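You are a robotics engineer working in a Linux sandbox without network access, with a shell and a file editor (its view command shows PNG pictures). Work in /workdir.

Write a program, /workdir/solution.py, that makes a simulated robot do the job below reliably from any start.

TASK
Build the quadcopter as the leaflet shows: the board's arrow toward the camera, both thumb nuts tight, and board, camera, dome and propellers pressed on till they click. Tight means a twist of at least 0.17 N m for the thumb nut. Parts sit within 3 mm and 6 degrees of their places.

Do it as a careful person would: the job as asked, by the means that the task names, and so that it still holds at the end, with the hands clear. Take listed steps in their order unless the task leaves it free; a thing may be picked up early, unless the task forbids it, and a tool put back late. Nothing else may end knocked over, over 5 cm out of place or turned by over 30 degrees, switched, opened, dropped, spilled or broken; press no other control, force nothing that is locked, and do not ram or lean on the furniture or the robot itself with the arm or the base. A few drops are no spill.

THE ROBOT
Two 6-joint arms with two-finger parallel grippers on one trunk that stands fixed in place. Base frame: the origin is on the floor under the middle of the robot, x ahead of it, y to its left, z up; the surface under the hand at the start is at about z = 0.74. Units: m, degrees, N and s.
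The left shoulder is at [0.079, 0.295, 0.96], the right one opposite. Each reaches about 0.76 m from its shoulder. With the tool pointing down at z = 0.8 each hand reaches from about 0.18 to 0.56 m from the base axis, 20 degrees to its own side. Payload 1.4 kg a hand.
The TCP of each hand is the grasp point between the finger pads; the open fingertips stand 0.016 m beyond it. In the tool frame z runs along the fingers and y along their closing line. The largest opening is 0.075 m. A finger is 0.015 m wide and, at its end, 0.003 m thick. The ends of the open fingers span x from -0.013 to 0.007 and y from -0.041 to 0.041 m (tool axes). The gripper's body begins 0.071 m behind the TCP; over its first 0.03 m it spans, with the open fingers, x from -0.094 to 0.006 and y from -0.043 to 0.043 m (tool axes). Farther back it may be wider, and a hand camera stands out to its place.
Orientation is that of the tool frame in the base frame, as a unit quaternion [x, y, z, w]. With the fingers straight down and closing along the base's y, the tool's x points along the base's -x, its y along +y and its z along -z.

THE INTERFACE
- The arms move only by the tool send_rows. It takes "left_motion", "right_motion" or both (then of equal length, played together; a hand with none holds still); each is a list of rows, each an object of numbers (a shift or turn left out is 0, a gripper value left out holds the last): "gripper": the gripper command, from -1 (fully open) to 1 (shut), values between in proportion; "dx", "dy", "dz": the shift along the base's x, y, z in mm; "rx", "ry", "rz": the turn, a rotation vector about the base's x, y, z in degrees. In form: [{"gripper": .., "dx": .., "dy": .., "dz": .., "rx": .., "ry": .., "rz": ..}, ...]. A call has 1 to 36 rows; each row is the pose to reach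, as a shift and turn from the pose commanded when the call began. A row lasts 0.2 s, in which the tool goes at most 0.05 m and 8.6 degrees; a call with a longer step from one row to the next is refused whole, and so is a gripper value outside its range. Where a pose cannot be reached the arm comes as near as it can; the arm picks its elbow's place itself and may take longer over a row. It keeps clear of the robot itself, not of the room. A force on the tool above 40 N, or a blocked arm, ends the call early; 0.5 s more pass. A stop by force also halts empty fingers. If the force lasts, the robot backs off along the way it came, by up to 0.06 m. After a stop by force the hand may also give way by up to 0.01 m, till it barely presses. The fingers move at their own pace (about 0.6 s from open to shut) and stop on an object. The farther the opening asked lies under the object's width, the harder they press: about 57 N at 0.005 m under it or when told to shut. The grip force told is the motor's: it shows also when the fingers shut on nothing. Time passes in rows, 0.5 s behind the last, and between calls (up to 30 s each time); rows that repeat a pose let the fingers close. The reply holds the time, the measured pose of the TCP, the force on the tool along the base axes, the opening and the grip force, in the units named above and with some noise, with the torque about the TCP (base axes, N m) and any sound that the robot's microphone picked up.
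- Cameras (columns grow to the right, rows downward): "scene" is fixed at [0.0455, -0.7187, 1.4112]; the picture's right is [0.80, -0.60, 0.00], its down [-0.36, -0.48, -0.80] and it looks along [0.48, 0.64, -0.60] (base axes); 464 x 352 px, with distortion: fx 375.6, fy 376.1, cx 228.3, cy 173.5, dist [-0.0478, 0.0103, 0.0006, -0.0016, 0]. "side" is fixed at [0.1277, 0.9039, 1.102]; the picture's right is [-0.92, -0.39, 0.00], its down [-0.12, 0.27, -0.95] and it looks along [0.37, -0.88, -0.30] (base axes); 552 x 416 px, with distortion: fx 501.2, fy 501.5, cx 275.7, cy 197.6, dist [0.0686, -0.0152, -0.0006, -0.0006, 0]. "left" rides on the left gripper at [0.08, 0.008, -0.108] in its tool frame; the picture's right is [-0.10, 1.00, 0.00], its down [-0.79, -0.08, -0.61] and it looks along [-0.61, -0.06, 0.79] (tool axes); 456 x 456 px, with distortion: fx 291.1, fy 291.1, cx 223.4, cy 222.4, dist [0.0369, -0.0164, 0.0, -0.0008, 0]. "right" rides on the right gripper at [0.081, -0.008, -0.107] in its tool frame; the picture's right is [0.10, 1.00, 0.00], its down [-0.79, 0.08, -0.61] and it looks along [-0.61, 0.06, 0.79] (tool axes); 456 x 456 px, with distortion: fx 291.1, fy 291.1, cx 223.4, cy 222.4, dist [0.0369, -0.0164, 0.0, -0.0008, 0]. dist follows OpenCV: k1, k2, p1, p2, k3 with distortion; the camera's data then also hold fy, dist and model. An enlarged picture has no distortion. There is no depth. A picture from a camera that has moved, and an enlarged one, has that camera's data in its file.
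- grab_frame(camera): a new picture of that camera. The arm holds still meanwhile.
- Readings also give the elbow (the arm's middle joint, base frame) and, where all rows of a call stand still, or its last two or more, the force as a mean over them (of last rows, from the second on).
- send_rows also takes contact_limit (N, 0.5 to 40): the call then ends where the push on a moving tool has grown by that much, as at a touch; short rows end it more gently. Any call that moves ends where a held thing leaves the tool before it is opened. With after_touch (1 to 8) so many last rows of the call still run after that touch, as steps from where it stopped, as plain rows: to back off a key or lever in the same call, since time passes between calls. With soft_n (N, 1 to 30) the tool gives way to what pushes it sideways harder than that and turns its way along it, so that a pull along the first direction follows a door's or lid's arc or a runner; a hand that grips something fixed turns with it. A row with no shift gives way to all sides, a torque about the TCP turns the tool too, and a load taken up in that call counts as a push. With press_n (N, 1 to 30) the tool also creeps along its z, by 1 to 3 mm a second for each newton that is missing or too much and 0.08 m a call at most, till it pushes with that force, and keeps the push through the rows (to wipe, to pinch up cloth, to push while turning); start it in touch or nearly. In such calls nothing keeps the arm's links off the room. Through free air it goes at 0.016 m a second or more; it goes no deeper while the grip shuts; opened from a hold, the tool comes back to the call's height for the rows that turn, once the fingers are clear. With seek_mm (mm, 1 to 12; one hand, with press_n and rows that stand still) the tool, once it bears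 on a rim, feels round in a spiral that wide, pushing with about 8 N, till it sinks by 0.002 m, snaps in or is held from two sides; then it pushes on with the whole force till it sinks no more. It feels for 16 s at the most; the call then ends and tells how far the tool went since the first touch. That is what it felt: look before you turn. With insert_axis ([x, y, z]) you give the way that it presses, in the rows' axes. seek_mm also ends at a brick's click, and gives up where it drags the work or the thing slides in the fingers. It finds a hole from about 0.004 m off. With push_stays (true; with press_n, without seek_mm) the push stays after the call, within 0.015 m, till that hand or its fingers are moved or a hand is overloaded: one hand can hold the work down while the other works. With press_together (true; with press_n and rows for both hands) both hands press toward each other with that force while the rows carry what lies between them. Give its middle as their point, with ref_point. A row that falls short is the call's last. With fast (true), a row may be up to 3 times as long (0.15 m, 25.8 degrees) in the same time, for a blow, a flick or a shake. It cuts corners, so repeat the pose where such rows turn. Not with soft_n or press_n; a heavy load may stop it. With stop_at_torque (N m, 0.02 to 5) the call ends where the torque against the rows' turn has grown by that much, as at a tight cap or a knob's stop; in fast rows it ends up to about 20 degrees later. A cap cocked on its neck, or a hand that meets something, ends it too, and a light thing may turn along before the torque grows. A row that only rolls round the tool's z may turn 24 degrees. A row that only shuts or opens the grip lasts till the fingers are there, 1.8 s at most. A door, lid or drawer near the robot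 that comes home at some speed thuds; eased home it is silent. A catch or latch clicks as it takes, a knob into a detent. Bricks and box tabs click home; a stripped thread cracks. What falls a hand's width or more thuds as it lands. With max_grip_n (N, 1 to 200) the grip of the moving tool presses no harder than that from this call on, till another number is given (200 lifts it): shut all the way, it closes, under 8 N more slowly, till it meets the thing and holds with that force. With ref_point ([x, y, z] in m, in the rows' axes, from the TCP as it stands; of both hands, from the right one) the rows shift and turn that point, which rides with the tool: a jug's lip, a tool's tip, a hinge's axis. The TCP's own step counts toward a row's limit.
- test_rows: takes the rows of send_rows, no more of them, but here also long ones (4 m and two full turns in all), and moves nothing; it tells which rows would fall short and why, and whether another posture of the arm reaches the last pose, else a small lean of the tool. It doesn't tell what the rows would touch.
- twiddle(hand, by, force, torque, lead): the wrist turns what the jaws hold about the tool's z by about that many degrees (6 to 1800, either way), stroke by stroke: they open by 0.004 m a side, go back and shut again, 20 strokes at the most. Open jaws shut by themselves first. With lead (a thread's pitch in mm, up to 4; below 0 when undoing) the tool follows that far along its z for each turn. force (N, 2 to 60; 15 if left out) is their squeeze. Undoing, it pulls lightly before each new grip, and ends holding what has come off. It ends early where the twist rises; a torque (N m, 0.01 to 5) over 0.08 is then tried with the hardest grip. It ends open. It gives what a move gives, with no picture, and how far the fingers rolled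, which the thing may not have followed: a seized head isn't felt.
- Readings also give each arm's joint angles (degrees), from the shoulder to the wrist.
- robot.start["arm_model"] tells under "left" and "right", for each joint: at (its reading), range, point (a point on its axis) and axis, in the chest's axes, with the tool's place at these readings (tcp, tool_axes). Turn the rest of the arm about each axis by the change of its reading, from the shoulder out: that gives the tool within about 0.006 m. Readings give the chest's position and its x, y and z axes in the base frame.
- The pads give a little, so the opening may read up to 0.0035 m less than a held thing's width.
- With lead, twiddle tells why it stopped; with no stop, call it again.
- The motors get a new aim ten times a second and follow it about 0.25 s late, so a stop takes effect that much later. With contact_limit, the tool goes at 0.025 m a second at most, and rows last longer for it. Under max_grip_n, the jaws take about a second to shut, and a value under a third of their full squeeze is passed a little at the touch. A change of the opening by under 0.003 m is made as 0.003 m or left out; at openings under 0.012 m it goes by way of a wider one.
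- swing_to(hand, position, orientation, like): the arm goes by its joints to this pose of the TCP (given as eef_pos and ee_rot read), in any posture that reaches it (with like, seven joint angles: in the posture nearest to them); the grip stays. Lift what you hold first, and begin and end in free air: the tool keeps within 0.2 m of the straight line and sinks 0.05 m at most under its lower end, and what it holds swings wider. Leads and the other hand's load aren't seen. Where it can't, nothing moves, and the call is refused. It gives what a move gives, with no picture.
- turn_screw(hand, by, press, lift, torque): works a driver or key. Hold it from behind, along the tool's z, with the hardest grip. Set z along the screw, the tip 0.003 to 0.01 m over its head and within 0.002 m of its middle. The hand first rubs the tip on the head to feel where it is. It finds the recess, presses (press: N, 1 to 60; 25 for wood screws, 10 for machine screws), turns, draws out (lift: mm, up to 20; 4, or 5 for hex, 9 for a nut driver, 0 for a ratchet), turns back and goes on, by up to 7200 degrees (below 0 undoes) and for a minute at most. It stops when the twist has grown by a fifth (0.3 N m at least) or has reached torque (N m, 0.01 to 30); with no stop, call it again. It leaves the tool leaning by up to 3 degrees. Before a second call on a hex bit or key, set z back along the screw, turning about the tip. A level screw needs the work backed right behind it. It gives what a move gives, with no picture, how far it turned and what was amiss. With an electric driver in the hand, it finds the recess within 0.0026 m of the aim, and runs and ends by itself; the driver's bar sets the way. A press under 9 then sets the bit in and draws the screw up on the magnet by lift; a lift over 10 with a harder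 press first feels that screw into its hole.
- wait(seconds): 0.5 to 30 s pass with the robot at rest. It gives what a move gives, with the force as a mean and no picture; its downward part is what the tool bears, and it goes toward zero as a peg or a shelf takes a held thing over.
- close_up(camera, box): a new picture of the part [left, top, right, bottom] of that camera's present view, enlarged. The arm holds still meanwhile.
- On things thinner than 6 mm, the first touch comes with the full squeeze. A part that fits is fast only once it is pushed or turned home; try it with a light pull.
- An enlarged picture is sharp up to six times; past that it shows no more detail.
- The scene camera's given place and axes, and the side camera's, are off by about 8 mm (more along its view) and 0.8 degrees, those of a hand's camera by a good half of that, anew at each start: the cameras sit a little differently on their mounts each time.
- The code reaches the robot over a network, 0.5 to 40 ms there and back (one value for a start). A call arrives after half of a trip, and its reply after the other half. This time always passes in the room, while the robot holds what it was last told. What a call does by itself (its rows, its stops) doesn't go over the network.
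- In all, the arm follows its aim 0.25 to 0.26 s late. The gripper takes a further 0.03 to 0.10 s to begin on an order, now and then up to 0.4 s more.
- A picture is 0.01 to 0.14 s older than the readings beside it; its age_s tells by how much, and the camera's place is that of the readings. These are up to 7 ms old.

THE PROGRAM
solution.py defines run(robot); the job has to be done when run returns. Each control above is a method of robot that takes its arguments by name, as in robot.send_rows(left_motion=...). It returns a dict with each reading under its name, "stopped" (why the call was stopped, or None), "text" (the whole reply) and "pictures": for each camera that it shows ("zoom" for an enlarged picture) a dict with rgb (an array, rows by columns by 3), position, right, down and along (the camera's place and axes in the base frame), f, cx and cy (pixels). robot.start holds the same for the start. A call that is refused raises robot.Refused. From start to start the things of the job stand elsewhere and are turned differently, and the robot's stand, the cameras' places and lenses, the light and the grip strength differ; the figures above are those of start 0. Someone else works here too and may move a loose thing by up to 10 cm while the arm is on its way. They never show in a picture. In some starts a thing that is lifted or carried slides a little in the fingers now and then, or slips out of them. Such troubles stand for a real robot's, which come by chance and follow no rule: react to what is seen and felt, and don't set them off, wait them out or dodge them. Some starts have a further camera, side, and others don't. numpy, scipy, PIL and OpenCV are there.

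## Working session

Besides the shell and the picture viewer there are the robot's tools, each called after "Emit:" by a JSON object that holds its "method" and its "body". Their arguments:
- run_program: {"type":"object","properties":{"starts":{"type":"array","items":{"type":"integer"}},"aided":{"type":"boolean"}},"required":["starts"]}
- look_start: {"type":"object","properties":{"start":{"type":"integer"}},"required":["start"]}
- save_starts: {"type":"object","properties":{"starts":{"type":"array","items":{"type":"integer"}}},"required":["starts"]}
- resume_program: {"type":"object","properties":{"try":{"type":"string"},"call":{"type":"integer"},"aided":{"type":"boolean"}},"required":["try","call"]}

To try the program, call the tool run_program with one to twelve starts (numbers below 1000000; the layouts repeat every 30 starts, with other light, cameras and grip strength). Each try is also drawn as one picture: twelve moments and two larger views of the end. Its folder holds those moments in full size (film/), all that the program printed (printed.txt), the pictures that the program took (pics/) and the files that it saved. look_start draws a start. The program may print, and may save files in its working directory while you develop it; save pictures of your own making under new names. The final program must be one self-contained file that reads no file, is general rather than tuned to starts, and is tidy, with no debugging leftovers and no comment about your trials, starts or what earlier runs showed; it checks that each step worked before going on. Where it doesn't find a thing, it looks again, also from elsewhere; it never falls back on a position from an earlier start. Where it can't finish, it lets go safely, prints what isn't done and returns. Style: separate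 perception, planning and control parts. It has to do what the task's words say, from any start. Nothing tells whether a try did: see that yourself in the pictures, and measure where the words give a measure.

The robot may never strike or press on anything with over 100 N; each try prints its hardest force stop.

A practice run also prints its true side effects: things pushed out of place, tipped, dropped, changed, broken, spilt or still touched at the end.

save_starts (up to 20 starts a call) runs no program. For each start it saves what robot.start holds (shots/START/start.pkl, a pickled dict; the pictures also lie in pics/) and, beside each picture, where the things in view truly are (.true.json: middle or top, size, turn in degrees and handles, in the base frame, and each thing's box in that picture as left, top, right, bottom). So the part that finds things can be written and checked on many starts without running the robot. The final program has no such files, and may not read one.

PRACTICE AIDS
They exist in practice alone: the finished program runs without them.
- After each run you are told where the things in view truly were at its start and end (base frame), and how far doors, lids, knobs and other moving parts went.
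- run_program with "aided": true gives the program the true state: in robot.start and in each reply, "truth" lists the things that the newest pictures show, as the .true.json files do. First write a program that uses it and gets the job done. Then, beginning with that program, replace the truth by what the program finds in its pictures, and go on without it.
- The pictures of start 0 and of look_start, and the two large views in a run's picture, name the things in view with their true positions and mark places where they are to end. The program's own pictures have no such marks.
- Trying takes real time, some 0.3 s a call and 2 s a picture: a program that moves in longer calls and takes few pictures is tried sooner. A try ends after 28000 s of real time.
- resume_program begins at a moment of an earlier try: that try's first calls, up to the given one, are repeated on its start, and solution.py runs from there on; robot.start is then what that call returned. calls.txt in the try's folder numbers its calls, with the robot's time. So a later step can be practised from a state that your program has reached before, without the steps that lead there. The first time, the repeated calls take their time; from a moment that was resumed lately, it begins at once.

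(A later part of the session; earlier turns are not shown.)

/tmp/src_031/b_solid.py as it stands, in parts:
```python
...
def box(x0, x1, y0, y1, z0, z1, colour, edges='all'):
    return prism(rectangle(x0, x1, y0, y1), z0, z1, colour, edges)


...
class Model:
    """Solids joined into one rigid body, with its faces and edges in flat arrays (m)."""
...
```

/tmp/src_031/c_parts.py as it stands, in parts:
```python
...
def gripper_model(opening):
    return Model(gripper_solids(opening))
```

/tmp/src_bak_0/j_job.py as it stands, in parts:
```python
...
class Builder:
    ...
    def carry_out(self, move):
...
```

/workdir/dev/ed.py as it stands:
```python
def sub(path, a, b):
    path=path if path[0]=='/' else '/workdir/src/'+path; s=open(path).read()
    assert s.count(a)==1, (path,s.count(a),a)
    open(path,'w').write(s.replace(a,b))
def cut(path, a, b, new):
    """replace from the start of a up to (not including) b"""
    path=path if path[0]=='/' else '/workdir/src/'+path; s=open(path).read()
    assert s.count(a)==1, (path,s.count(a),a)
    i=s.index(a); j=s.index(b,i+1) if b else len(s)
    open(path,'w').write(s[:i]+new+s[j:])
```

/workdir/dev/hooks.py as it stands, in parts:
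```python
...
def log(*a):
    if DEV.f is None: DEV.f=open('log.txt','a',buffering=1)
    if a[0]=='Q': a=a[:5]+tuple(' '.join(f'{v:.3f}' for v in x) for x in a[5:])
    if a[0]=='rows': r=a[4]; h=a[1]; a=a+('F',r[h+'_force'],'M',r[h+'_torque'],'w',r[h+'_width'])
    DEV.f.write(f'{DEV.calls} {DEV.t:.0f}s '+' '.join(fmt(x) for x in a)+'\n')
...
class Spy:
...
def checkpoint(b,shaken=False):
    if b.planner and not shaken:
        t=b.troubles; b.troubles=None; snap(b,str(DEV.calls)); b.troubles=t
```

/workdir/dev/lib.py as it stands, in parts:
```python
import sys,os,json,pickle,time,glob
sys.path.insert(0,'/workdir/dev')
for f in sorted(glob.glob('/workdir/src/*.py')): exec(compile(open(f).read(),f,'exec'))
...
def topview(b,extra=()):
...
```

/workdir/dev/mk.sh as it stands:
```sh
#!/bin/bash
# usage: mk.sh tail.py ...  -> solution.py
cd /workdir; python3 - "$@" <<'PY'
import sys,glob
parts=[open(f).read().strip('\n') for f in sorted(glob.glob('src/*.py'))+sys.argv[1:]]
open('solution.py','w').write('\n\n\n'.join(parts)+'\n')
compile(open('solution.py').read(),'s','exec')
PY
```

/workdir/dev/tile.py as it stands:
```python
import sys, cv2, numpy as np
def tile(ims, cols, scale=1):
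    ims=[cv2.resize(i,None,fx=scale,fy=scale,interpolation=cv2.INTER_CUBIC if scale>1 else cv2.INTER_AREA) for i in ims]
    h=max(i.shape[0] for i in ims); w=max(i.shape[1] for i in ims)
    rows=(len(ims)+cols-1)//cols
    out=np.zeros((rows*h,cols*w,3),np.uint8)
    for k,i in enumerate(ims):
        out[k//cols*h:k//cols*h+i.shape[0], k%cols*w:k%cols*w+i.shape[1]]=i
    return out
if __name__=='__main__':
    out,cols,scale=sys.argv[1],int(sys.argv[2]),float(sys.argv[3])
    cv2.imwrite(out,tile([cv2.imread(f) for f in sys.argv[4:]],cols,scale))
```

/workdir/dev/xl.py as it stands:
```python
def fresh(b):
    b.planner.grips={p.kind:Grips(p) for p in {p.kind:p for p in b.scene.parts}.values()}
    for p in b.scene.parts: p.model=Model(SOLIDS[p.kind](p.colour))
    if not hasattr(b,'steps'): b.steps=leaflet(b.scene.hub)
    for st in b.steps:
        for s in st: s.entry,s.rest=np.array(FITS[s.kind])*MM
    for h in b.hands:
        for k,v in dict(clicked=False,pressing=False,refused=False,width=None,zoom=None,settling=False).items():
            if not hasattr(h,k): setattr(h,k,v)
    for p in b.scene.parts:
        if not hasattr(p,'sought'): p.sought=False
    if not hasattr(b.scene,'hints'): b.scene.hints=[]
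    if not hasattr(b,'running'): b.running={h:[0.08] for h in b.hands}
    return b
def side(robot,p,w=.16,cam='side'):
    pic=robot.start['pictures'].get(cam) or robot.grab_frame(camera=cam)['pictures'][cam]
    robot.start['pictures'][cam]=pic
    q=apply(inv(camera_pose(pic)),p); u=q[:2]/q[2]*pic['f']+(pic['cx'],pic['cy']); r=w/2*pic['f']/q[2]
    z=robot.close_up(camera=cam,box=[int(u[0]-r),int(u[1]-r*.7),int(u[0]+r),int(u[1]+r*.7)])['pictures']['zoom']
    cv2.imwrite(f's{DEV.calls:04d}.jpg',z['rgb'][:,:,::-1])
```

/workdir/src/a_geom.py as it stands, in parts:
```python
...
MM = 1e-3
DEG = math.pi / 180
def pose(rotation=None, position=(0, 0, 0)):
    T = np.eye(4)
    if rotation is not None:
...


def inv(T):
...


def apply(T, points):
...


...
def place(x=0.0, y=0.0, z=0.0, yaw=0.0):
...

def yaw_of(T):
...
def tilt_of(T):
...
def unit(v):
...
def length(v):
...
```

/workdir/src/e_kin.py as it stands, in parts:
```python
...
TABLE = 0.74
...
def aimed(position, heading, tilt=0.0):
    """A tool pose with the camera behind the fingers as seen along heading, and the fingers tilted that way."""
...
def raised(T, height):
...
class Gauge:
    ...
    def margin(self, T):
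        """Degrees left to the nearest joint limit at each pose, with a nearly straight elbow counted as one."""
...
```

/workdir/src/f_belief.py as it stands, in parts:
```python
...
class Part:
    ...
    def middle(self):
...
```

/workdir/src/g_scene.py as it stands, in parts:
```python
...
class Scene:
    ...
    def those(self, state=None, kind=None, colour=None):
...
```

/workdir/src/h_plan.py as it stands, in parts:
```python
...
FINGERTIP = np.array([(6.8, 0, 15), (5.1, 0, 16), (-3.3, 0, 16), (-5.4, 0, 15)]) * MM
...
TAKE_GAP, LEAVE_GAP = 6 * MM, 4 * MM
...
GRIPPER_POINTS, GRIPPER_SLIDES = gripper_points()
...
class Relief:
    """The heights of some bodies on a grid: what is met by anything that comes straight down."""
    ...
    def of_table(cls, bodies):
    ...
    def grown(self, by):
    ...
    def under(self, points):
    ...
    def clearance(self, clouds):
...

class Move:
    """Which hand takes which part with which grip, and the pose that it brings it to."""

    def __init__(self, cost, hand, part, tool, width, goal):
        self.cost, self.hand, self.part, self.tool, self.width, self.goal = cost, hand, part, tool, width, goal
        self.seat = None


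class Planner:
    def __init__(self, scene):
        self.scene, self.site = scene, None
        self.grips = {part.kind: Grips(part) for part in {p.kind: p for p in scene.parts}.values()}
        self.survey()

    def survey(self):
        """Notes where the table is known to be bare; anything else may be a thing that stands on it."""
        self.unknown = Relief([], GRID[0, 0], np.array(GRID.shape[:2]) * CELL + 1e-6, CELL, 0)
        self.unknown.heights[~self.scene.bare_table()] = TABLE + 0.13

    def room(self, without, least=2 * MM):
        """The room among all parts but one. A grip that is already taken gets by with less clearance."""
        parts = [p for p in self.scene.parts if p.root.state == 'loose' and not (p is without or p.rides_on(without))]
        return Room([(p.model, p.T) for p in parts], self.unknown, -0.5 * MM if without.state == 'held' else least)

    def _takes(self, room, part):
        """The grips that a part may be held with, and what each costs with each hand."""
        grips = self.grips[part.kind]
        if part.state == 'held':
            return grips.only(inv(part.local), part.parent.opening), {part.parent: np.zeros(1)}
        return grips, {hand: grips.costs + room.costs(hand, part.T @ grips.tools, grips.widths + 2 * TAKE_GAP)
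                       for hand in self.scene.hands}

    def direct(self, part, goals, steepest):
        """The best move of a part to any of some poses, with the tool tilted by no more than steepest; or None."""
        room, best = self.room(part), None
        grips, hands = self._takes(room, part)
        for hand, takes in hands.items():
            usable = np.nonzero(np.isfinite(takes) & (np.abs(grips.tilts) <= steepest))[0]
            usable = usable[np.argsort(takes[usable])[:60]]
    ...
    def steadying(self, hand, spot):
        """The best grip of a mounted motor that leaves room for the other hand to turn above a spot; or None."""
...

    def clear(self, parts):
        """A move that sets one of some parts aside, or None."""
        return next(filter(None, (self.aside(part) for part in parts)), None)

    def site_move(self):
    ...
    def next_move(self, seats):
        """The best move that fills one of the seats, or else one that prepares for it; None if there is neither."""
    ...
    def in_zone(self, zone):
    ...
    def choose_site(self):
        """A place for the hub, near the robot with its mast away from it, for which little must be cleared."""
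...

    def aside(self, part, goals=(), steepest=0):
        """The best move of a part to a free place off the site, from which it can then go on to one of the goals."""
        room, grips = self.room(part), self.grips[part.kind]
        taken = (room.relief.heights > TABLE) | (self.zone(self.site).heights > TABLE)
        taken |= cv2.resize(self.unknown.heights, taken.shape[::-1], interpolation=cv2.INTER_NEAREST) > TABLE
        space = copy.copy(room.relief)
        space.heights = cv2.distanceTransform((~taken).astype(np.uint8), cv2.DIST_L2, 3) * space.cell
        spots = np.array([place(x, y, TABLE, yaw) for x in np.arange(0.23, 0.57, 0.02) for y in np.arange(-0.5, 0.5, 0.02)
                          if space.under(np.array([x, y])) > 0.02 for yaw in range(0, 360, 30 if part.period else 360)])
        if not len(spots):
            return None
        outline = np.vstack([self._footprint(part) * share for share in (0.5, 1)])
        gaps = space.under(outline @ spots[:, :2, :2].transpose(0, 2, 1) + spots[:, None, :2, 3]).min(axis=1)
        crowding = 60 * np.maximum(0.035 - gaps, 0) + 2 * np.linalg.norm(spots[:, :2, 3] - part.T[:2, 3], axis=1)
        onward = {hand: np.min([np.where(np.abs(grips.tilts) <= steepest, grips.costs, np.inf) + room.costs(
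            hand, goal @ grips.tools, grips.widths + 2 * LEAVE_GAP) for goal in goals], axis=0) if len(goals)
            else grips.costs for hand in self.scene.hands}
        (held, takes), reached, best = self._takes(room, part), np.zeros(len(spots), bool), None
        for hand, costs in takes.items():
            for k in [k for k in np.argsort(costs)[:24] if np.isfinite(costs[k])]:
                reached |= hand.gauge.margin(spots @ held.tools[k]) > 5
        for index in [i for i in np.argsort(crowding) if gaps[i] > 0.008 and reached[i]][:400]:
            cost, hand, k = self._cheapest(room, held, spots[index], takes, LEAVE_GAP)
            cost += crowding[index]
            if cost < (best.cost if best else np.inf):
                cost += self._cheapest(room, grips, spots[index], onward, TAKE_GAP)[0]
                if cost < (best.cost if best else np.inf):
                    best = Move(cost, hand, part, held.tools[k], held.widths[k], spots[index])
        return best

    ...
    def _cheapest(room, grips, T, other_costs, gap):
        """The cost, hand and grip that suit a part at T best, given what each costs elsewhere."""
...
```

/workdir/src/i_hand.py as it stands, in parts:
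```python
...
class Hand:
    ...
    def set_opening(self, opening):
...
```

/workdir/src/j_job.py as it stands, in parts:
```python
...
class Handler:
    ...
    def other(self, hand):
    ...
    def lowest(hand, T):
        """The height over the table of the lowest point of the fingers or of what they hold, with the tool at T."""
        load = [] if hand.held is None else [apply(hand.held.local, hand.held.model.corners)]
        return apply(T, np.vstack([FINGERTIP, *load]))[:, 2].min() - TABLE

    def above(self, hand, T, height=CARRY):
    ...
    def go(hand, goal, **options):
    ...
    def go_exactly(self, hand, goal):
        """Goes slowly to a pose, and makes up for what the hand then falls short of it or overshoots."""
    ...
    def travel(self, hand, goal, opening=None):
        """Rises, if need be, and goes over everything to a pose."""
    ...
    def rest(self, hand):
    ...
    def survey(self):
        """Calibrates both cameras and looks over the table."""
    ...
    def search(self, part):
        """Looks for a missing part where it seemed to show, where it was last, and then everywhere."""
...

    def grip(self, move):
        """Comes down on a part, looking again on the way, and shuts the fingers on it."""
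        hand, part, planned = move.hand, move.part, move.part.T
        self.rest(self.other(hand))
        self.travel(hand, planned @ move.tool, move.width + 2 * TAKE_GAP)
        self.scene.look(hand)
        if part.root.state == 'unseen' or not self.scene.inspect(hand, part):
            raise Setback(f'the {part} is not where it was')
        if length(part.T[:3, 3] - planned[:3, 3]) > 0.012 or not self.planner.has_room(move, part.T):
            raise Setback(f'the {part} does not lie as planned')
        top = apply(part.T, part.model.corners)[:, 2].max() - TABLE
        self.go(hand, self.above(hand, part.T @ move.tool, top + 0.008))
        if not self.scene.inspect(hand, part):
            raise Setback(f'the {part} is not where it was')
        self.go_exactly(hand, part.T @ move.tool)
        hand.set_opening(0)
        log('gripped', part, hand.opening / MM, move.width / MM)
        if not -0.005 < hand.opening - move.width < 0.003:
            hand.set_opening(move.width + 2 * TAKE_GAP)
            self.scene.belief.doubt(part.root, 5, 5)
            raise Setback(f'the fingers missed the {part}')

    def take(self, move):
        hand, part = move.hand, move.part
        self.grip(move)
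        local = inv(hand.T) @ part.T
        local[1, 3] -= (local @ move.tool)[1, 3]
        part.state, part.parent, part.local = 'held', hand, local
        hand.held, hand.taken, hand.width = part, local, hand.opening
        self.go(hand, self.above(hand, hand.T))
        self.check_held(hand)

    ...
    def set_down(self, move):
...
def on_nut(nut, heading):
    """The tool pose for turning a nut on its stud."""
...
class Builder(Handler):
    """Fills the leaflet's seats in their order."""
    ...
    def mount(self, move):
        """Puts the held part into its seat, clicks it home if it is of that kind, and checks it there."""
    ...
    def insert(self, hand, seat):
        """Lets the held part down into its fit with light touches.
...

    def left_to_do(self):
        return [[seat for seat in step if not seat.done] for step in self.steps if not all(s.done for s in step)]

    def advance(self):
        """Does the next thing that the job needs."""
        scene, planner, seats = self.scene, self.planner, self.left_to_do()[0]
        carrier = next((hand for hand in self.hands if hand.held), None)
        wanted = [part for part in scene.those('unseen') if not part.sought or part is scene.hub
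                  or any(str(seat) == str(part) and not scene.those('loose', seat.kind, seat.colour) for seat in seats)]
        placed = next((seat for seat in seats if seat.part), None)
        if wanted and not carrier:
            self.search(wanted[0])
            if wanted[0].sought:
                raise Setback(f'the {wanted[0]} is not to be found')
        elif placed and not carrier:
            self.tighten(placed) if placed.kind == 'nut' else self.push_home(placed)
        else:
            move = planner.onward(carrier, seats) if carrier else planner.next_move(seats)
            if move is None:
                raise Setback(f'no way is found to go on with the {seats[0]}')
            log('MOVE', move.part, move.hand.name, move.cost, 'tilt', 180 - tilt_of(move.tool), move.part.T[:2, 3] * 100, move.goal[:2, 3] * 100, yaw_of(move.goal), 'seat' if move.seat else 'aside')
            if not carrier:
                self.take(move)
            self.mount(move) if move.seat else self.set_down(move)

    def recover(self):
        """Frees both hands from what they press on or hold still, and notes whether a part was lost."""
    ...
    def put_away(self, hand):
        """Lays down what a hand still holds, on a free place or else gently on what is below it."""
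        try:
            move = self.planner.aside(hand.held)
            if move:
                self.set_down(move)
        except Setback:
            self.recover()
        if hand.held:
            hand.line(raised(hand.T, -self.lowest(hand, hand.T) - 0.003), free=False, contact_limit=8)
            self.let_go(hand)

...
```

```bash
cd /workdir; python3 - <<'E'
import sys; sys.path.insert(0,'/workdir/dev')
from ed import *
sub('h_plan.py','''class Move:
    """Which hand takes which part with which grip, and the pose that it brings it to."""

    def __init__(self, cost, hand, part, tool, width, goal):
        self.cost, self.hand, self.part, self.tool, self.width, self.goal = cost, hand, part, tool, width, goal
        self.seat = None
''','''class Move:
    """Which hand takes which part with which grip, and the pose that it brings it to.

    A move with a seat mounts the part there; one with a stroke rakes it over the table by that shift of the hand.
    """

    def __init__(self, cost, hand, part, tool, width, goal, stroke=None):
        self.cost, self.hand, self.part, self.tool, self.width, self.goal = cost, hand, part, tool, width, goal
        self.seat, self.stroke = None, stroke


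def hooks(part, toward):
    """Poses at which the shut fingertips stand behind an edge of a part, the spots that they catch, and how deep."""
    own, heading = Relief.of_table([(part.model, part.T)]), math.degrees(math.atan2(-toward[1], -toward[0]))
    own.heights = np.maximum(own.heights, TABLE + 3 * MM)
    near, far, fingers = own.grown(2 * MM), own.grown(5 * MM), GRIPPER_POINTS[GRIPPER_POINTS[:, 2] > -40 * MM]
    steps = np.arange(-0.08, 0.08, 0.004)
    for roll, tilt in itertools.product((0, 90, -90), (24, 32, 40, 46, 52, 56)):
        tools = np.array([pose(None, (x, y, 0)) for x in steps for y in steps]) @ aimed(part.middle, heading, tilt)
        tools = tools @ place(yaw=roll)
        clouds = fingers @ tools[0, :3, :3].T + tools[:, None, :3, 3]
        lifts = 1 * MM - far.clearance(clouds)
        tools[:, 2, 3] += lifts
        drawn = clouds + 0.018 * toward + lifts[:, None, None] * (0, 0, 1)
        depths = near.under(drawn) - drawn[..., 2]
        for k in np.nonzero(depths.max(axis=1) > 6 * MM)[0]:
            yield tools[k], drawn[k, np.argmax(depths[k])], depths[k].max()


def slide(part, spot, step):
    """The poses that a part takes on the table while a spot of it is drawn along, step by step."""
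    T, local, corners = part.T, apply(inv(part.T), spot), part.model.corners[:, :2]
    for count in itertools.count(1):
        lever = T[:2, :2] @ (local[:2] - corners.mean(axis=0))
        yaw = (lever[0] * step[1] - lever[1] * step[0]) / (corners.var(axis=0).sum() + lever @ lever)
        T = place(*(spot + count * step)[:2], TABLE, yaw_of(T) + yaw / DEG) @ place(*-local[:2])
        yield T
''')
sub('h_plan.py','''    def clear(self, parts):
        """A move that sets one of some parts aside, or None."""
        return next(filter(None, (self.aside(part) for part in parts)), None)
''','''    def clear(self, parts, lane=None):
        """A move that sets one of some parts aside, and not into a lane; or None."""
        return next(filter(None, (self.aside(part, lane=lane) for part in parts)), None)

    def rake(self, part):
        """The best stroke of the shut fingertips that draws a part to where it can be gripped; or None."""
        room, grips, moves = self.room(part), self.grips[part.kind], []
        anyhow = {hand: grips.costs for hand in self.scene.hands}
        for hand in self.scene.hands:
            toward, best = unit((hand.linkage.foot - part.middle) * (1, 1, 0)), {}
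            found = [hook for hook in hooks(part, toward) if hand.gauge.margin(hook[0]) > 0]
            costs = room.costs(hand, np.array([tool for tool, _, _ in found]), 0) if found else []
            for (tool, spot, depth), cost in zip(found, costs):
                cost += (180 - tilt_of(tool)) / 12 + 400 * max(0.012 - depth, 0)
                key = tuple(np.rint(spot[:2] / 0.01))
                if cost < best.get(key, (np.inf,))[0]:
                    best[key] = cost, tool, spot
            for cost, tool, spot in best.values():
                for count, T in zip(range(1, 10), slide(part, spot, 0.01 * toward)):
                    stroke, corners = (0.01 * count + 0.007) * toward, apply(T, part.model.corners)
                    if (room.margins[1].under(corners).max() > TABLE or abs(yaw_of(inv(part.T) @ T)) > 50
                            or np.isinf(room.costs(hand, pose(None, stroke) @ tool, 0)[0])):
                        break
                    total = cost + 0.1 * count + self._cheapest(room, grips, T, anyhow, TAKE_GAP)[0]
                    moves.append(Move(total, hand, part, inv(part.T) @ tool, 0, T, stroke))
        return min((move for move in moves if np.isfinite(move.cost)), key=lambda move: move.cost, default=None)

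    def uncover(self, part):
        """A move toward getting at a part that can't be gripped: it clears the lane before it, or rakes it nearer."""
        offset = min((hand.linkage.foot - part.middle for hand in self.scene.hands), key=length)
        lane = Relief.of_table([(Model([box(-50, 190, -65, 65, 0, 90, 'grey')]),
                                 place(*part.middle[:2], TABLE, math.degrees(math.atan2(offset[1], offset[0]))))])
        others = sorted((other for other in self.in_zone(lane) if other is not part),
                        key=lambda other: length(other.middle - part.middle))
        return self.rake(part) or self.clear(others, lane)
''')
sub('h_plan.py','''                if move:
                    return move
        return None

    def _seating''','''                if move:
                    return move
        return next(filter(None, (self.uncover(part) for part in dict.fromkeys(part for _, part in pairs))), None)

    def _seating''')
sub('h_plan.py','''    def aside(self, part, goals=(), steepest=0):''','''    def aside(self, part, goals=(), steepest=0, lane=None):''')
sub('h_plan.py','''        space = copy.copy(room.relief)
''','''        if lane is not None:
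            taken |= lane.heights > TABLE
        space = copy.copy(room.relief)
''')
sub('j_job.py','''        """The height over the table of the lowest point of the fingers or of what they hold, with the tool at T."""
        load = [] if hand.held is None else [apply(hand.held.local, hand.held.model.corners)]
        return apply(T, np.vstack([FINGERTIP, *load]))[:, 2].min() - TABLE
''','''        """The height over the table of the lowest point of the gripper or of what it holds, with the tool at T."""
        load = [] if hand.held is None else [apply(hand.held.local, hand.held.model.corners)]
        return apply(T, np.vstack([GRIPPER_POINTS + GRIPPER_SLIDES * hand.opening, *load]))[:, 2].min() - TABLE
''')
sub('j_job.py','''    def grip(self, move):
        """Comes down on a part, looking again on the way, and shuts the fingers on it."""
        hand, part, planned = move.hand, move.part, move.part.T
        self.rest(self.other(hand))
        self.travel(hand, planned @ move.tool, move.width + 2 * TAKE_GAP)
''','''    def approach(self, move, opening):
        """Comes down to a part, looking again on the way."""
        hand, part, planned = move.hand, move.part, move.part.T
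        self.rest(self.other(hand))
        self.travel(hand, planned @ move.tool, opening)
''')
sub('j_job.py','''        self.go_exactly(hand, part.T @ move.tool)
        hand.set_opening(0)
''','''        self.go_exactly(hand, part.T @ move.tool)

    def rake(self, move):
        """Draws a part nearer with the shut fingertips; where it ends up is then to be seen."""
        hand, part = move.hand, move.part
        self.approach(move, 0)
        end = pose(None, move.stroke) @ part.T @ move.tool
        part.state, part.local, part.sought = 'unseen', move.goal, False
        self.go(hand, end, step=0.006, free=False)
        self.go(hand, pose(None, -0.005 * unit(move.stroke)) @ raised(end, 0.012), free=False)

    def grip(self, move):
        """Shuts the fingers on a part, and checks by their opening that they have it."""
        hand, part = move.hand, move.part
        self.approach(move, move.width + 2 * TAKE_GAP)
        hand.set_opening(0)
''')
sub('j_job.py','''            if not carrier:
                self.take(move)
            self.mount(move) if move.seat else self.set_down(move)
''','''            self.carry_out(move)
''')
sub('j_job.py','''    def left_to_do(self):''','''    def carry_out(self, move):
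        if move.stroke is not None:
            self.rake(move)
            return
        if not move.hand.held:
            self.take(move)
        if move.seat:
            self.mount(move)
        else:
            self.set_down(move)

    def left_to_do(self):''')
E
cat > dev/simplan.py <<'E'
exec(open('/workdir/dev/lib.py').read())
def simulate(run,call=None,pics=None,quiet=False):
    b=load(run,call); P=b.planner; sc=b.scene; out=[]; n=0; t0=time.time()
    while b.left_to_do() and n<70:
        seats=b.left_to_do()[0]; n+=1
        placed=next((s for s in seats if s.part),None)
        if placed:
            if placed.kind=='nut':
                hand=b.hands[0] if placed.T[1,3]>sc.hub.T[1,3] else b.hands[1]
                if P.steadying(b.other(hand),placed.part.T[:3,3]) is None: out.append('NOHOLD')
                if not [h for h in range(180,-181,-5) if hand.gauge.margin(on_nut(placed.part,h))>4]: out.append('NOHEAD')
            placed.done=True; continue
        m=P.next_move(seats)
        if m is None:
            out.append(f'STUCK {seats[0]}'); 
            if pics is not None: pics.append(topview(b))
            break
        p=m.part; tilt=180-tilt_of(m.tool)
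        if m.stroke is not None:
            out.append(f'RAKE {p.kind} c{m.cost:.0f} t{tilt:.0f} L{length(m.stroke)*1e3:.0f} turn{yaw_of(inv(p.T)@m.goal):.0f}')
            if pics is not None: pics.append(topview(b,[(p.model,m.goal),(gripper_model(0),p.T@m.tool)]))
        elif not m.seat: out.append(f'{p.kind}>{tilt:.0f}')
        elif m.cost>7: out.append(f'{p.kind}!{m.cost:.0f}')
        if m.seat:
            s=m.seat; s.local=s.local@inv(s.T)@m.goal; s.part=p; s.done=p.kind!='nut'; p.state='mounted'; p.parent=s.parent; p.local=s.local
        else: p.local=m.goal
    print(run,n,f'{time.time()-t0:.0f}s',' '.join(out),flush=True); return b
if __name__=='__main__':
    pics=[]
    for r in sys.argv[2:]: simulate(r,pics=pics)
    for i,p in enumerate(pics): cv2.imwrite(f'/tmp/sp_{sys.argv[1]}_{i}.png',p)
E
export OMP_NUM_THREADS=1 OPENBLAS_NUM_THREADS=1; rm -f /tmp/sp_*; (python3 dev/simplan.py a 035_start62 035_start64 035_start66 035_start67 035_start68 > /tmp/o1 2>&1 &  python3 dev/simplan.py b 035_start75 035_start80 035_start84 035_start86 031_start34 031_start38 > /tmp/o2 2>&1; wait); cat /tmp/o1 /tmp/o2
```

```text
035_start62 30 35s camera>0 hub>0 arm>8 plate>8 nut>0 guard!7 guard>48 RAKE battery c7 t40 L97 turn-31 battery>24 dome>48
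035_start64 30 19s nut>0 dome>0 hub>16 plate>24 arm>0 camera>32 plate>24 guard>32 guard>40
035_start66 33 49s battery>8 prop>0 nut>0 hub>16 arm>0 camera>32 board>48 guard>40 guard>32 guard>32 RAKE guard c9 t52 L87 turn6 guard>40
035_start67 31 54s board>0 nut>0 hub>16 plate>0 nut>0 guard>24 RAKE prop c13 t52 L77 turn50 prop>48 RAKE battery c8 t40 L57 turn36 battery>40 STUCK white dome
035_start68 32 36s plate>0 arm>0 arm>0 nut>0 hub>0 prop>0 camera>24 nut>32 guard!7 guard>32 guard>32 RAKE battery c4 t24 L67 turn1
035_start75 29 30s arm>0 nut>0 hub>0 battery>16 arm>0 RAKE guard c9 t52 L97 turn7 guard>40 dome>40
035_start80 28 32s board>0 hub>24 plate>0 nut>0 guard!8 guard>48 RAKE battery c5 t32 L97 turn-8 dome>32
035_start84 30 37s plate>0 camera>0 hub>16 prop>0 nut>32 guard!7 RAKE guard c8 t46 L77 turn-10 guard>40 battery>24 dome>32
035_start86 29 31s battery>0 board>0 camera>0 nut>0 hub>24 camera!12 RAKE guard c11 t52 L87 turn13 guard>48 dome>32
031_start34 30 22s nut>0 dome>0 hub>16 plate>24 arm>0 camera>32 plate>24 guard>40 guard>32
031_start38 13 12s plate>0 arm>0 arm>0 nut>0 hub>0 prop>0 camera>24 STUCK white arm
```

```bash
cd /workdir; ls /tmp/sp_*; python3 dev/tile.py v/a.png 3 0.5 $(ls /tmp/sp_a* /tmp/sp_b_[0-2].png | head -9)
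```

```text
/tmp/sp_a_0.png
/tmp/sp_a_1.png
/tmp/sp_a_2.png
/tmp/sp_a_3.png
/tmp/sp_a_4.png
/tmp/sp_a_5.png
/tmp/sp_b_0.png
/tmp/sp_b_1.png
/tmp/sp_b_2.png
/tmp/sp_b_3.png
/tmp/sp_b_4.png
```

View /workdir/v/a.png

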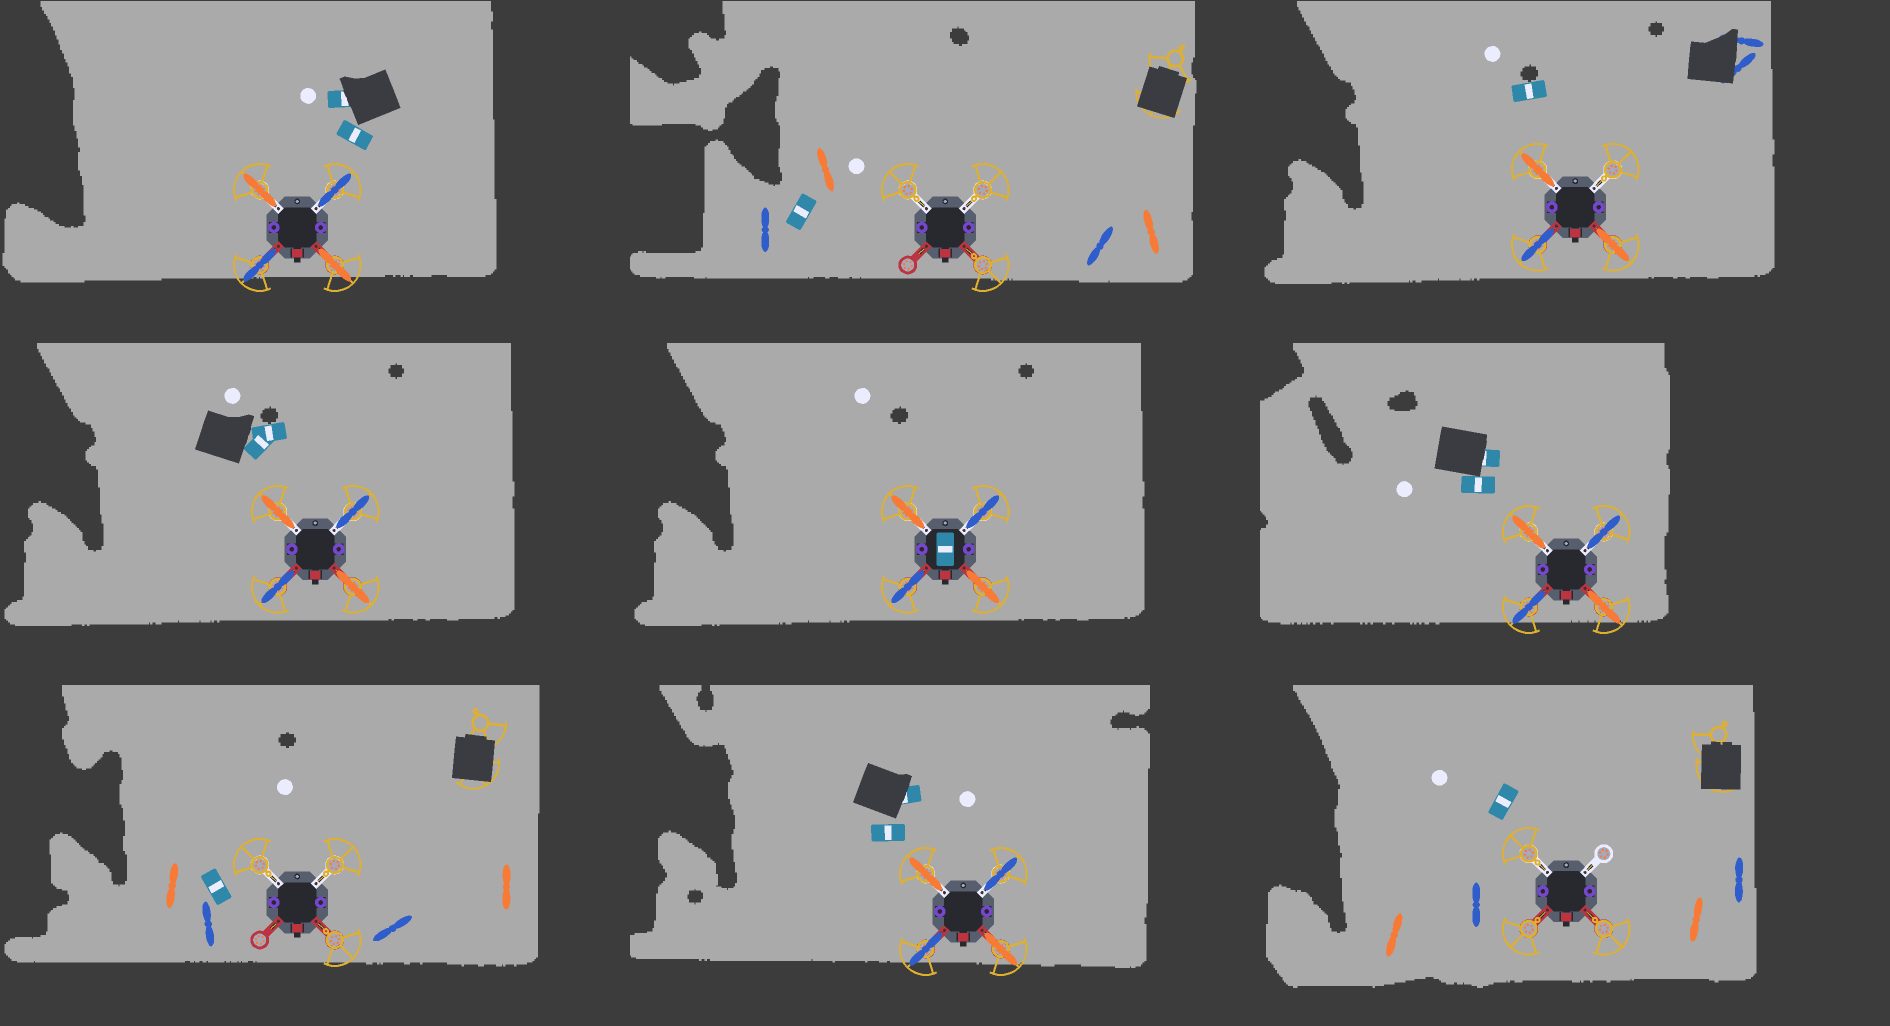

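```bash
cd /workdir; cat > /tmp/x.py <<'E'
def run(robot):
    b=Builder(Spy(robot)); b.survey(); checkpoint(b); P=b.planner; P.choose_site()
    print('unseen',[str(p) for p in b.scene.those('unseen')])
    for n in range(8):
      try:
        far=[p for p in b.scene.those('loose') if min(c.min() for c in P._takes(P.room(p),p)[1].values())==np.inf and p.T[0,3]>.58]
        log('FAR',[(str(p),p.T[:2,3]) for p in far])
        m=next(filter(None,(P.uncover(p) for p in far)),None)
        if m is None: break
        p=m.part; T0=p.T; log('MOVE',p,m.hand.name,m.cost,180-tilt_of(m.tool),m.stroke,T0[:2,3]*100,yaw_of(T0),m.goal[:2,3]*100,yaw_of(m.goal))
        b.carry_out(m)
        if m.stroke is not None:
            b.search(p); log('RAKED',p.state,p.T[:2,3]*100,yaw_of(p.T))
            m=P.aside(p) if p.state=='loose' else None
            if m:
                log('MOVE',p,m.hand.name,m.cost,180-tilt_of(m.tool)); b.carry_out(m); log('DONE')
        checkpoint(b)
      except Setback as e:
        log('SETBACK',e); b.recover()
    for h in b.hands: b.rest(h)
E
dev/mk.sh dev/hooks.py dev/xl.py /tmp/x.py
```

```text
(no output)
```

Emit:
{"method": "run_program", "body": {"starts": [96,97,113,116,92]}}

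```text
start 96: the program ran to its end; ended at 169 s after 114 calls; force stops 0; side effects: qd board is still touched; picture: runs/038_start96/film.png
truly, at the start (base frame, m): quadcopter hub middle [0.477, -0.106, 0.773], turned -90.0 degrees; motor arm middle [0.32, -0.23, 0.765], turned -109.0 degrees; rotor guard middle [0.629, -0.321, 0.754], turned 166.0 degrees; motor arm middle [0.32, 0.235, 0.765], turned 3.0 degrees; rotor guard middle [0.632, 0.088, 0.754], turned 96.0 degrees; motor arm middle [0.429, 0.138, 0.765], turned 93.0 degrees; rotor guard middle [0.651, 0.241, 0.754], turned -4.0 degrees; motor arm middle [0.485, -0.363, 0.765], turned -89.0 degrees; rotor guard middle [0.732, -0.5, 0.754], turned 149.0 degrees; top plate middle [0.479, -0.238, 0.748], turned -2.0 degrees; flight battery middle [0.468, 0.023, 0.755], turned -110.0 degrees; kit propeller middle [0.359, -0.459, 0.748], turned 14.0 degrees; kit propeller middle [0.34, 0.093, 0.748], turned 136.0 degrees; kit propeller middle [0.488, 0.265, 0.748], turned 16.0 degrees; kit propeller middle [0.326, -0.346, 0.748], turned -30.0 degrees; control board middle [0.662, -0.114, 0.745], turned 158.0 degrees
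truly, at the end (base frame, m): quadcopter hub middle [0.477, -0.106, 0.773], turned -90.0 degrees; motor arm middle [0.32, -0.23, 0.765], turned -109.0 degrees; rotor guard middle [0.629, -0.321, 0.754], turned 166.0 degrees; motor arm middle [0.32, 0.235, 0.765], turned 3.0 degrees; rotor guard middle [0.632, 0.088, 0.754], turned 96.0 degrees; motor arm middle [0.429, 0.138, 0.765], turned 93.0 degrees; rotor guard middle [0.651, 0.241, 0.754], turned -4.0 degrees; motor arm middle [0.485, -0.363, 0.765], turned -89.0 degrees; rotor guard middle [0.41, -0.327, 0.754], turned -150.0 degrees; top plate middle [0.479, -0.238, 0.748], turned -2.0 degrees; flight battery middle [0.468, 0.023, 0.755], turned -110.0 degrees; kit propeller middle [0.359, -0.459, 0.748], turned 14.0 degrees; kit propeller middle [0.34, 0.093, 0.748], turned 136.0 degrees; kit propeller middle [0.488, 0.265, 0.748], turned 16.0 degrees; kit propeller middle [0.326, -0.346, 0.748], turned -30.0 degrees; control board middle [0.275, -0.419, 0.956], turned 75.0 degrees
unseen []

start 97: the program ran to its end; ended at 287 s after 189 calls; force stops 0; side effects: none; picture: runs/038_start97/film.png
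truly, at the start (base frame, m): quadcopter hub middle [0.516, 0.001, 0.773], turned -3.0 degrees; motor arm middle [0.344, -0.304, 0.765], turned 28.0 degrees; rotor guard middle [0.584, -0.249, 0.754], turned -88.0 degrees; motor arm middle [0.4, 0.151, 0.765], turned 104.0 degrees; rotor guard middle [0.618, 0.225, 0.754], turned 93.0 degrees; motor arm middle [0.479, 0.231, 0.765], turned 94.0 degrees; rotor guard middle [0.599, 0.338, 0.754], turned 89.0 degrees; motor arm middle [0.468, -0.265, 0.765], turned -85.0 degrees; rotor guard middle [0.542, -0.411, 0.754], turned 69.0 degrees; top plate middle [0.501, -0.148, 0.748], turned 0.0 degrees; flight battery middle [0.665, 0.088, 0.755], turned -172.0 degrees; kit propeller middle [0.355, -0.39, 0.748], turned 160.0 degrees; kit propeller middle [0.365, 0.301, 0.748], turned -156.0 degrees; kit propeller middle [0.468, 0.357, 0.748], turned -3.0 degrees; kit propeller middle [0.769, -0.384, 0.748], turned -99.0 degrees; control board middle [0.372, 0.055, 0.745], turned 71.0 degrees
truly, at the end (base frame, m): quadcopter hub middle [0.516, 0.001, 0.773], turned -3.0 degrees; motor arm middle [0.344, -0.304, 0.765], turned 28.0 degrees; rotor guard middle [0.584, -0.249, 0.754], turned -88.0 degrees; motor arm middle [0.4, 0.151, 0.765], turned 104.0 degrees; rotor guard middle [0.618, 0.225, 0.754], turned 93.0 degrees; motor arm middle [0.479, 0.231, 0.765], turned 94.0 degrees; rotor guard middle [0.599, 0.338, 0.754], turned 89.0 degrees; motor arm middle [0.468, -0.265, 0.765], turned -85.0 degrees; rotor guard middle [0.542, -0.411, 0.754], turned 69.0 degrees; top plate middle [0.501, -0.148, 0.748], turned 0.0 degrees; flight battery middle [0.362, 0.39, 0.755], turned -31.0 degrees; kit propeller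 middle [0.355, -0.39, 0.748], turned 160.0 degrees; kit propeller middle [0.365, 0.301, 0.748], turned -156.0 degrees; kit propeller middle [0.468, 0.357, 0.748], turned -3.0 degrees; kit propeller middle [0.765, -0.383, 0.748], turned -98.0 degrees; control board middle [0.372, 0.055, 0.745], turned 71.0 degrees
unseen []

start 113: the program ran to its end; ended at 255 s after 161 calls; force stops 0; side effects: none; picture: runs/038_start113/film.png
truly, at the start (base frame, m): quadcopter hub middle [0.538, -0.114, 0.773], turned -92.0 degrees; motor arm middle [0.374, -0.159, 0.765], turned -59.0 degrees; rotor guard middle [0.691, -0.298, 0.754], turned -171.0 degrees; motor arm middle [0.538, 0.119, 0.765], turned -97.0 degrees; rotor guard middle [0.645, 0.093, 0.754], turned -22.0 degrees; motor arm middle [0.37, 0.265, 0.765], turned -10.0 degrees; rotor guard middle [0.672, 0.233, 0.754], turned 97.0 degrees; motor arm middle [0.56, -0.419, 0.765], turned -124.0 degrees; rotor guard middle [0.705, -0.447, 0.754], turned -157.0 degrees; top plate middle [0.547, -0.285, 0.748], turned 0.0 degrees; flight battery middle [0.675, -0.034, 0.755], turned -141.0 degrees; kit propeller middle [0.422, -0.372, 0.748], turned -48.0 degrees; kit propeller middle [0.542, 0.223, 0.748], turned -14.0 degrees; kit propeller middle [0.51, 0.286, 0.748], turned -2.0 degrees; kit propeller middle [0.412, -0.482, 0.748], turned 144.0 degrees; control board middle [0.412, 0.131, 0.745], turned -162.0 degrees
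truly, at the end (base frame, m): quadcopter hub middle [0.538, -0.114, 0.773], turned -92.0 degrees; motor arm middle [0.374, -0.159, 0.765], turned -59.0 degrees; rotor guard middle [0.691, -0.298, 0.754], turned -171.0 degrees; motor arm middle [0.538, 0.119, 0.765], turned -97.0 degrees; rotor guard middle [0.645, 0.093, 0.754], turned -22.0 degrees; motor arm middle [0.37, 0.265, 0.765], turned -10.0 degrees; rotor guard middle [0.672, 0.233, 0.754], turned 97.0 degrees; motor arm middle [0.56, -0.419, 0.765], turned -124.0 degrees; rotor guard middle [0.393, -0.283, 0.754], turned 150.0 degrees; top plate middle [0.547, -0.285, 0.748], turned 0.0 degrees; flight battery middle [0.48, 0.19, 0.755], turned -89.0 degrees; kit propeller middle [0.422, -0.372, 0.748], turned -48.0 degrees; kit propeller middle [0.542, 0.223, 0.748], turned -14.0 degrees; kit propeller middle [0.51, 0.286, 0.748], turned -2.0 degrees; kit propeller middle [0.412, -0.482, 0.748], turned 144.0 degrees; control board middle [0.412, 0.131, 0.745], turned -162.0 degrees
unseen []

start 116: the program ran to its end; ended at 209 s after 134 calls; force stops 0; side effects: none; picture: runs/038_start116/film.png
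truly, at the start (base frame, m): quadcopter hub middle [0.507, -0.07, 0.773], turned -92.0 degrees; motor arm middle [0.44, -0.336, 0.765], turned -125.0 degrees; rotor guard middle [0.57, -0.294, 0.754], turned -89.0 degrees; motor arm middle [0.319, 0.231, 0.765], turned 94.0 degrees; rotor guard middle [0.565, 0.137, 0.754], turned -176.0 degrees; motor arm middle [0.463, 0.2, 0.765], turned 76.0 degrees; rotor guard middle [0.58, 0.284, 0.754], turned 163.0 degrees; motor arm middle [0.314, -0.19, 0.765], turned -34.0 degrees; rotor guard middle [0.8, -0.303, 0.754], turned -176.0 degrees; top plate middle [0.49, -0.2, 0.748], turned 0.0 degrees; flight battery middle [0.446, 0.067, 0.755], turned -157.0 degrees; kit propeller middle [0.343, -0.329, 0.748], turned -102.0 degrees; kit propeller middle [0.37, 0.209, 0.748], turned -89.0 degrees; kit propeller middle [0.443, 0.303, 0.748], turned -9.0 degrees; kit propeller middle [0.336, -0.441, 0.748], turned -157.0 degrees; control board middle [0.35, 0.025, 0.745], turned 160.0 degrees
truly, at the end (base frame, m): quadcopter hub middle [0.507, -0.07, 0.773], turned -92.0 degrees; motor arm middle [0.44, -0.336, 0.765], turned -125.0 degrees; rotor guard middle [0.531, -0.389, 0.754], turned -30.0 degrees; motor arm middle [0.319, 0.231, 0.765], turned 94.0 degrees; rotor guard middle [0.565, 0.137, 0.754], turned -176.0 degrees; motor arm middle [0.463, 0.2, 0.765], turned 76.0 degrees; rotor guard middle [0.58, 0.284, 0.754], turned 163.0 degrees; motor arm middle [0.314, -0.19, 0.765], turned -34.0 degrees; rotor guard middle [0.56, -0.274, 0.754], turned -90.0 degrees; top plate middle [0.49, -0.2, 0.748], turned 0.0 degrees; flight battery middle [0.446, 0.067, 0.755], turned -157.0 degrees; kit propeller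 middle [0.343, -0.329, 0.748], turned -102.0 degrees; kit propeller middle [0.37, 0.209, 0.748], turned -89.0 degrees; kit propeller middle [0.443, 0.303, 0.748], turned -9.0 degrees; kit propeller middle [0.336, -0.441, 0.748], turned -157.0 degrees; control board middle [0.35, 0.025, 0.745], turned 160.0 degrees
unseen []

start 92: the program ran to its end; ended at 222 s after 133 calls; force stops 0; side effects: none; picture: runs/038_start92/film.png
truly, at the start (base frame, m): quadcopter hub middle [0.361, 0.173, 0.773], turned -72.0 degrees; motor arm middle [0.359, -0.212, 0.765], turned 0.0 degrees; rotor guard middle [0.585, -0.192, 0.754], turned -90.0 degrees; motor arm middle [0.357, 0.315, 0.765], turned 17.0 degrees; rotor guard middle [0.604, 0.21, 0.754], turned 61.0 degrees; motor arm middle [0.52, 0.06, 0.765], turned 134.0 degrees; rotor guard middle [0.596, 0.36, 0.754], turned 101.0 degrees; motor arm middle [0.323, -0.336, 0.765], turned -21.0 degrees; rotor guard middle [0.719, -0.258, 0.754], turned -157.0 degrees; top plate middle [0.499, -0.079, 0.748], turned -21.0 degrees; flight battery middle [0.642, -0.072, 0.755], turned -178.0 degrees; kit propeller middle [0.459, -0.339, 0.748], turned 20.0 degrees; kit propeller middle [0.414, 0.38, 0.748], turned 4.0 degrees; kit propeller middle [0.439, 0.432, 0.748], turned 0.0 degrees; kit propeller middle [0.551, -0.318, 0.748], turned 82.0 degrees; control board middle [0.304, 0.428, 0.745], turned -86.0 degrees
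truly, at the end (base frame, m): quadcopter hub middle [0.361, 0.173, 0.773], turned -72.0 degrees; motor arm middle [0.359, -0.212, 0.765], turned 0.0 degrees; rotor guard middle [0.585, -0.192, 0.754], turned -90.0 degrees; motor arm middle [0.357, 0.315, 0.765], turned 17.0 degrees; rotor guard middle [0.604, 0.21, 0.754], turned 61.0 degrees; motor arm middle [0.52, 0.06, 0.765], turned 134.0 degrees; rotor guard middle [0.596, 0.36, 0.754], turned 101.0 degrees; motor arm middle [0.323, -0.336, 0.765], turned -21.0 degrees; rotor guard middle [0.719, -0.258, 0.754], turned -157.0 degrees; top plate middle [0.499, -0.079, 0.748], turned -21.0 degrees; flight battery middle [0.468, -0.264, 0.755], turned 89.0 degrees; kit propeller middle [0.459, -0.339, 0.748], turned 20.0 degrees; kit propeller middle [0.414, 0.38, 0.748], turned 4.0 degrees; kit propeller middle [0.439, 0.432, 0.748], turned 0.0 degrees; kit propeller middle [0.551, -0.318, 0.748], turned 82.0 degrees; control board middle [0.304, 0.428, 0.745], turned -86.0 degrees
unseen []
```

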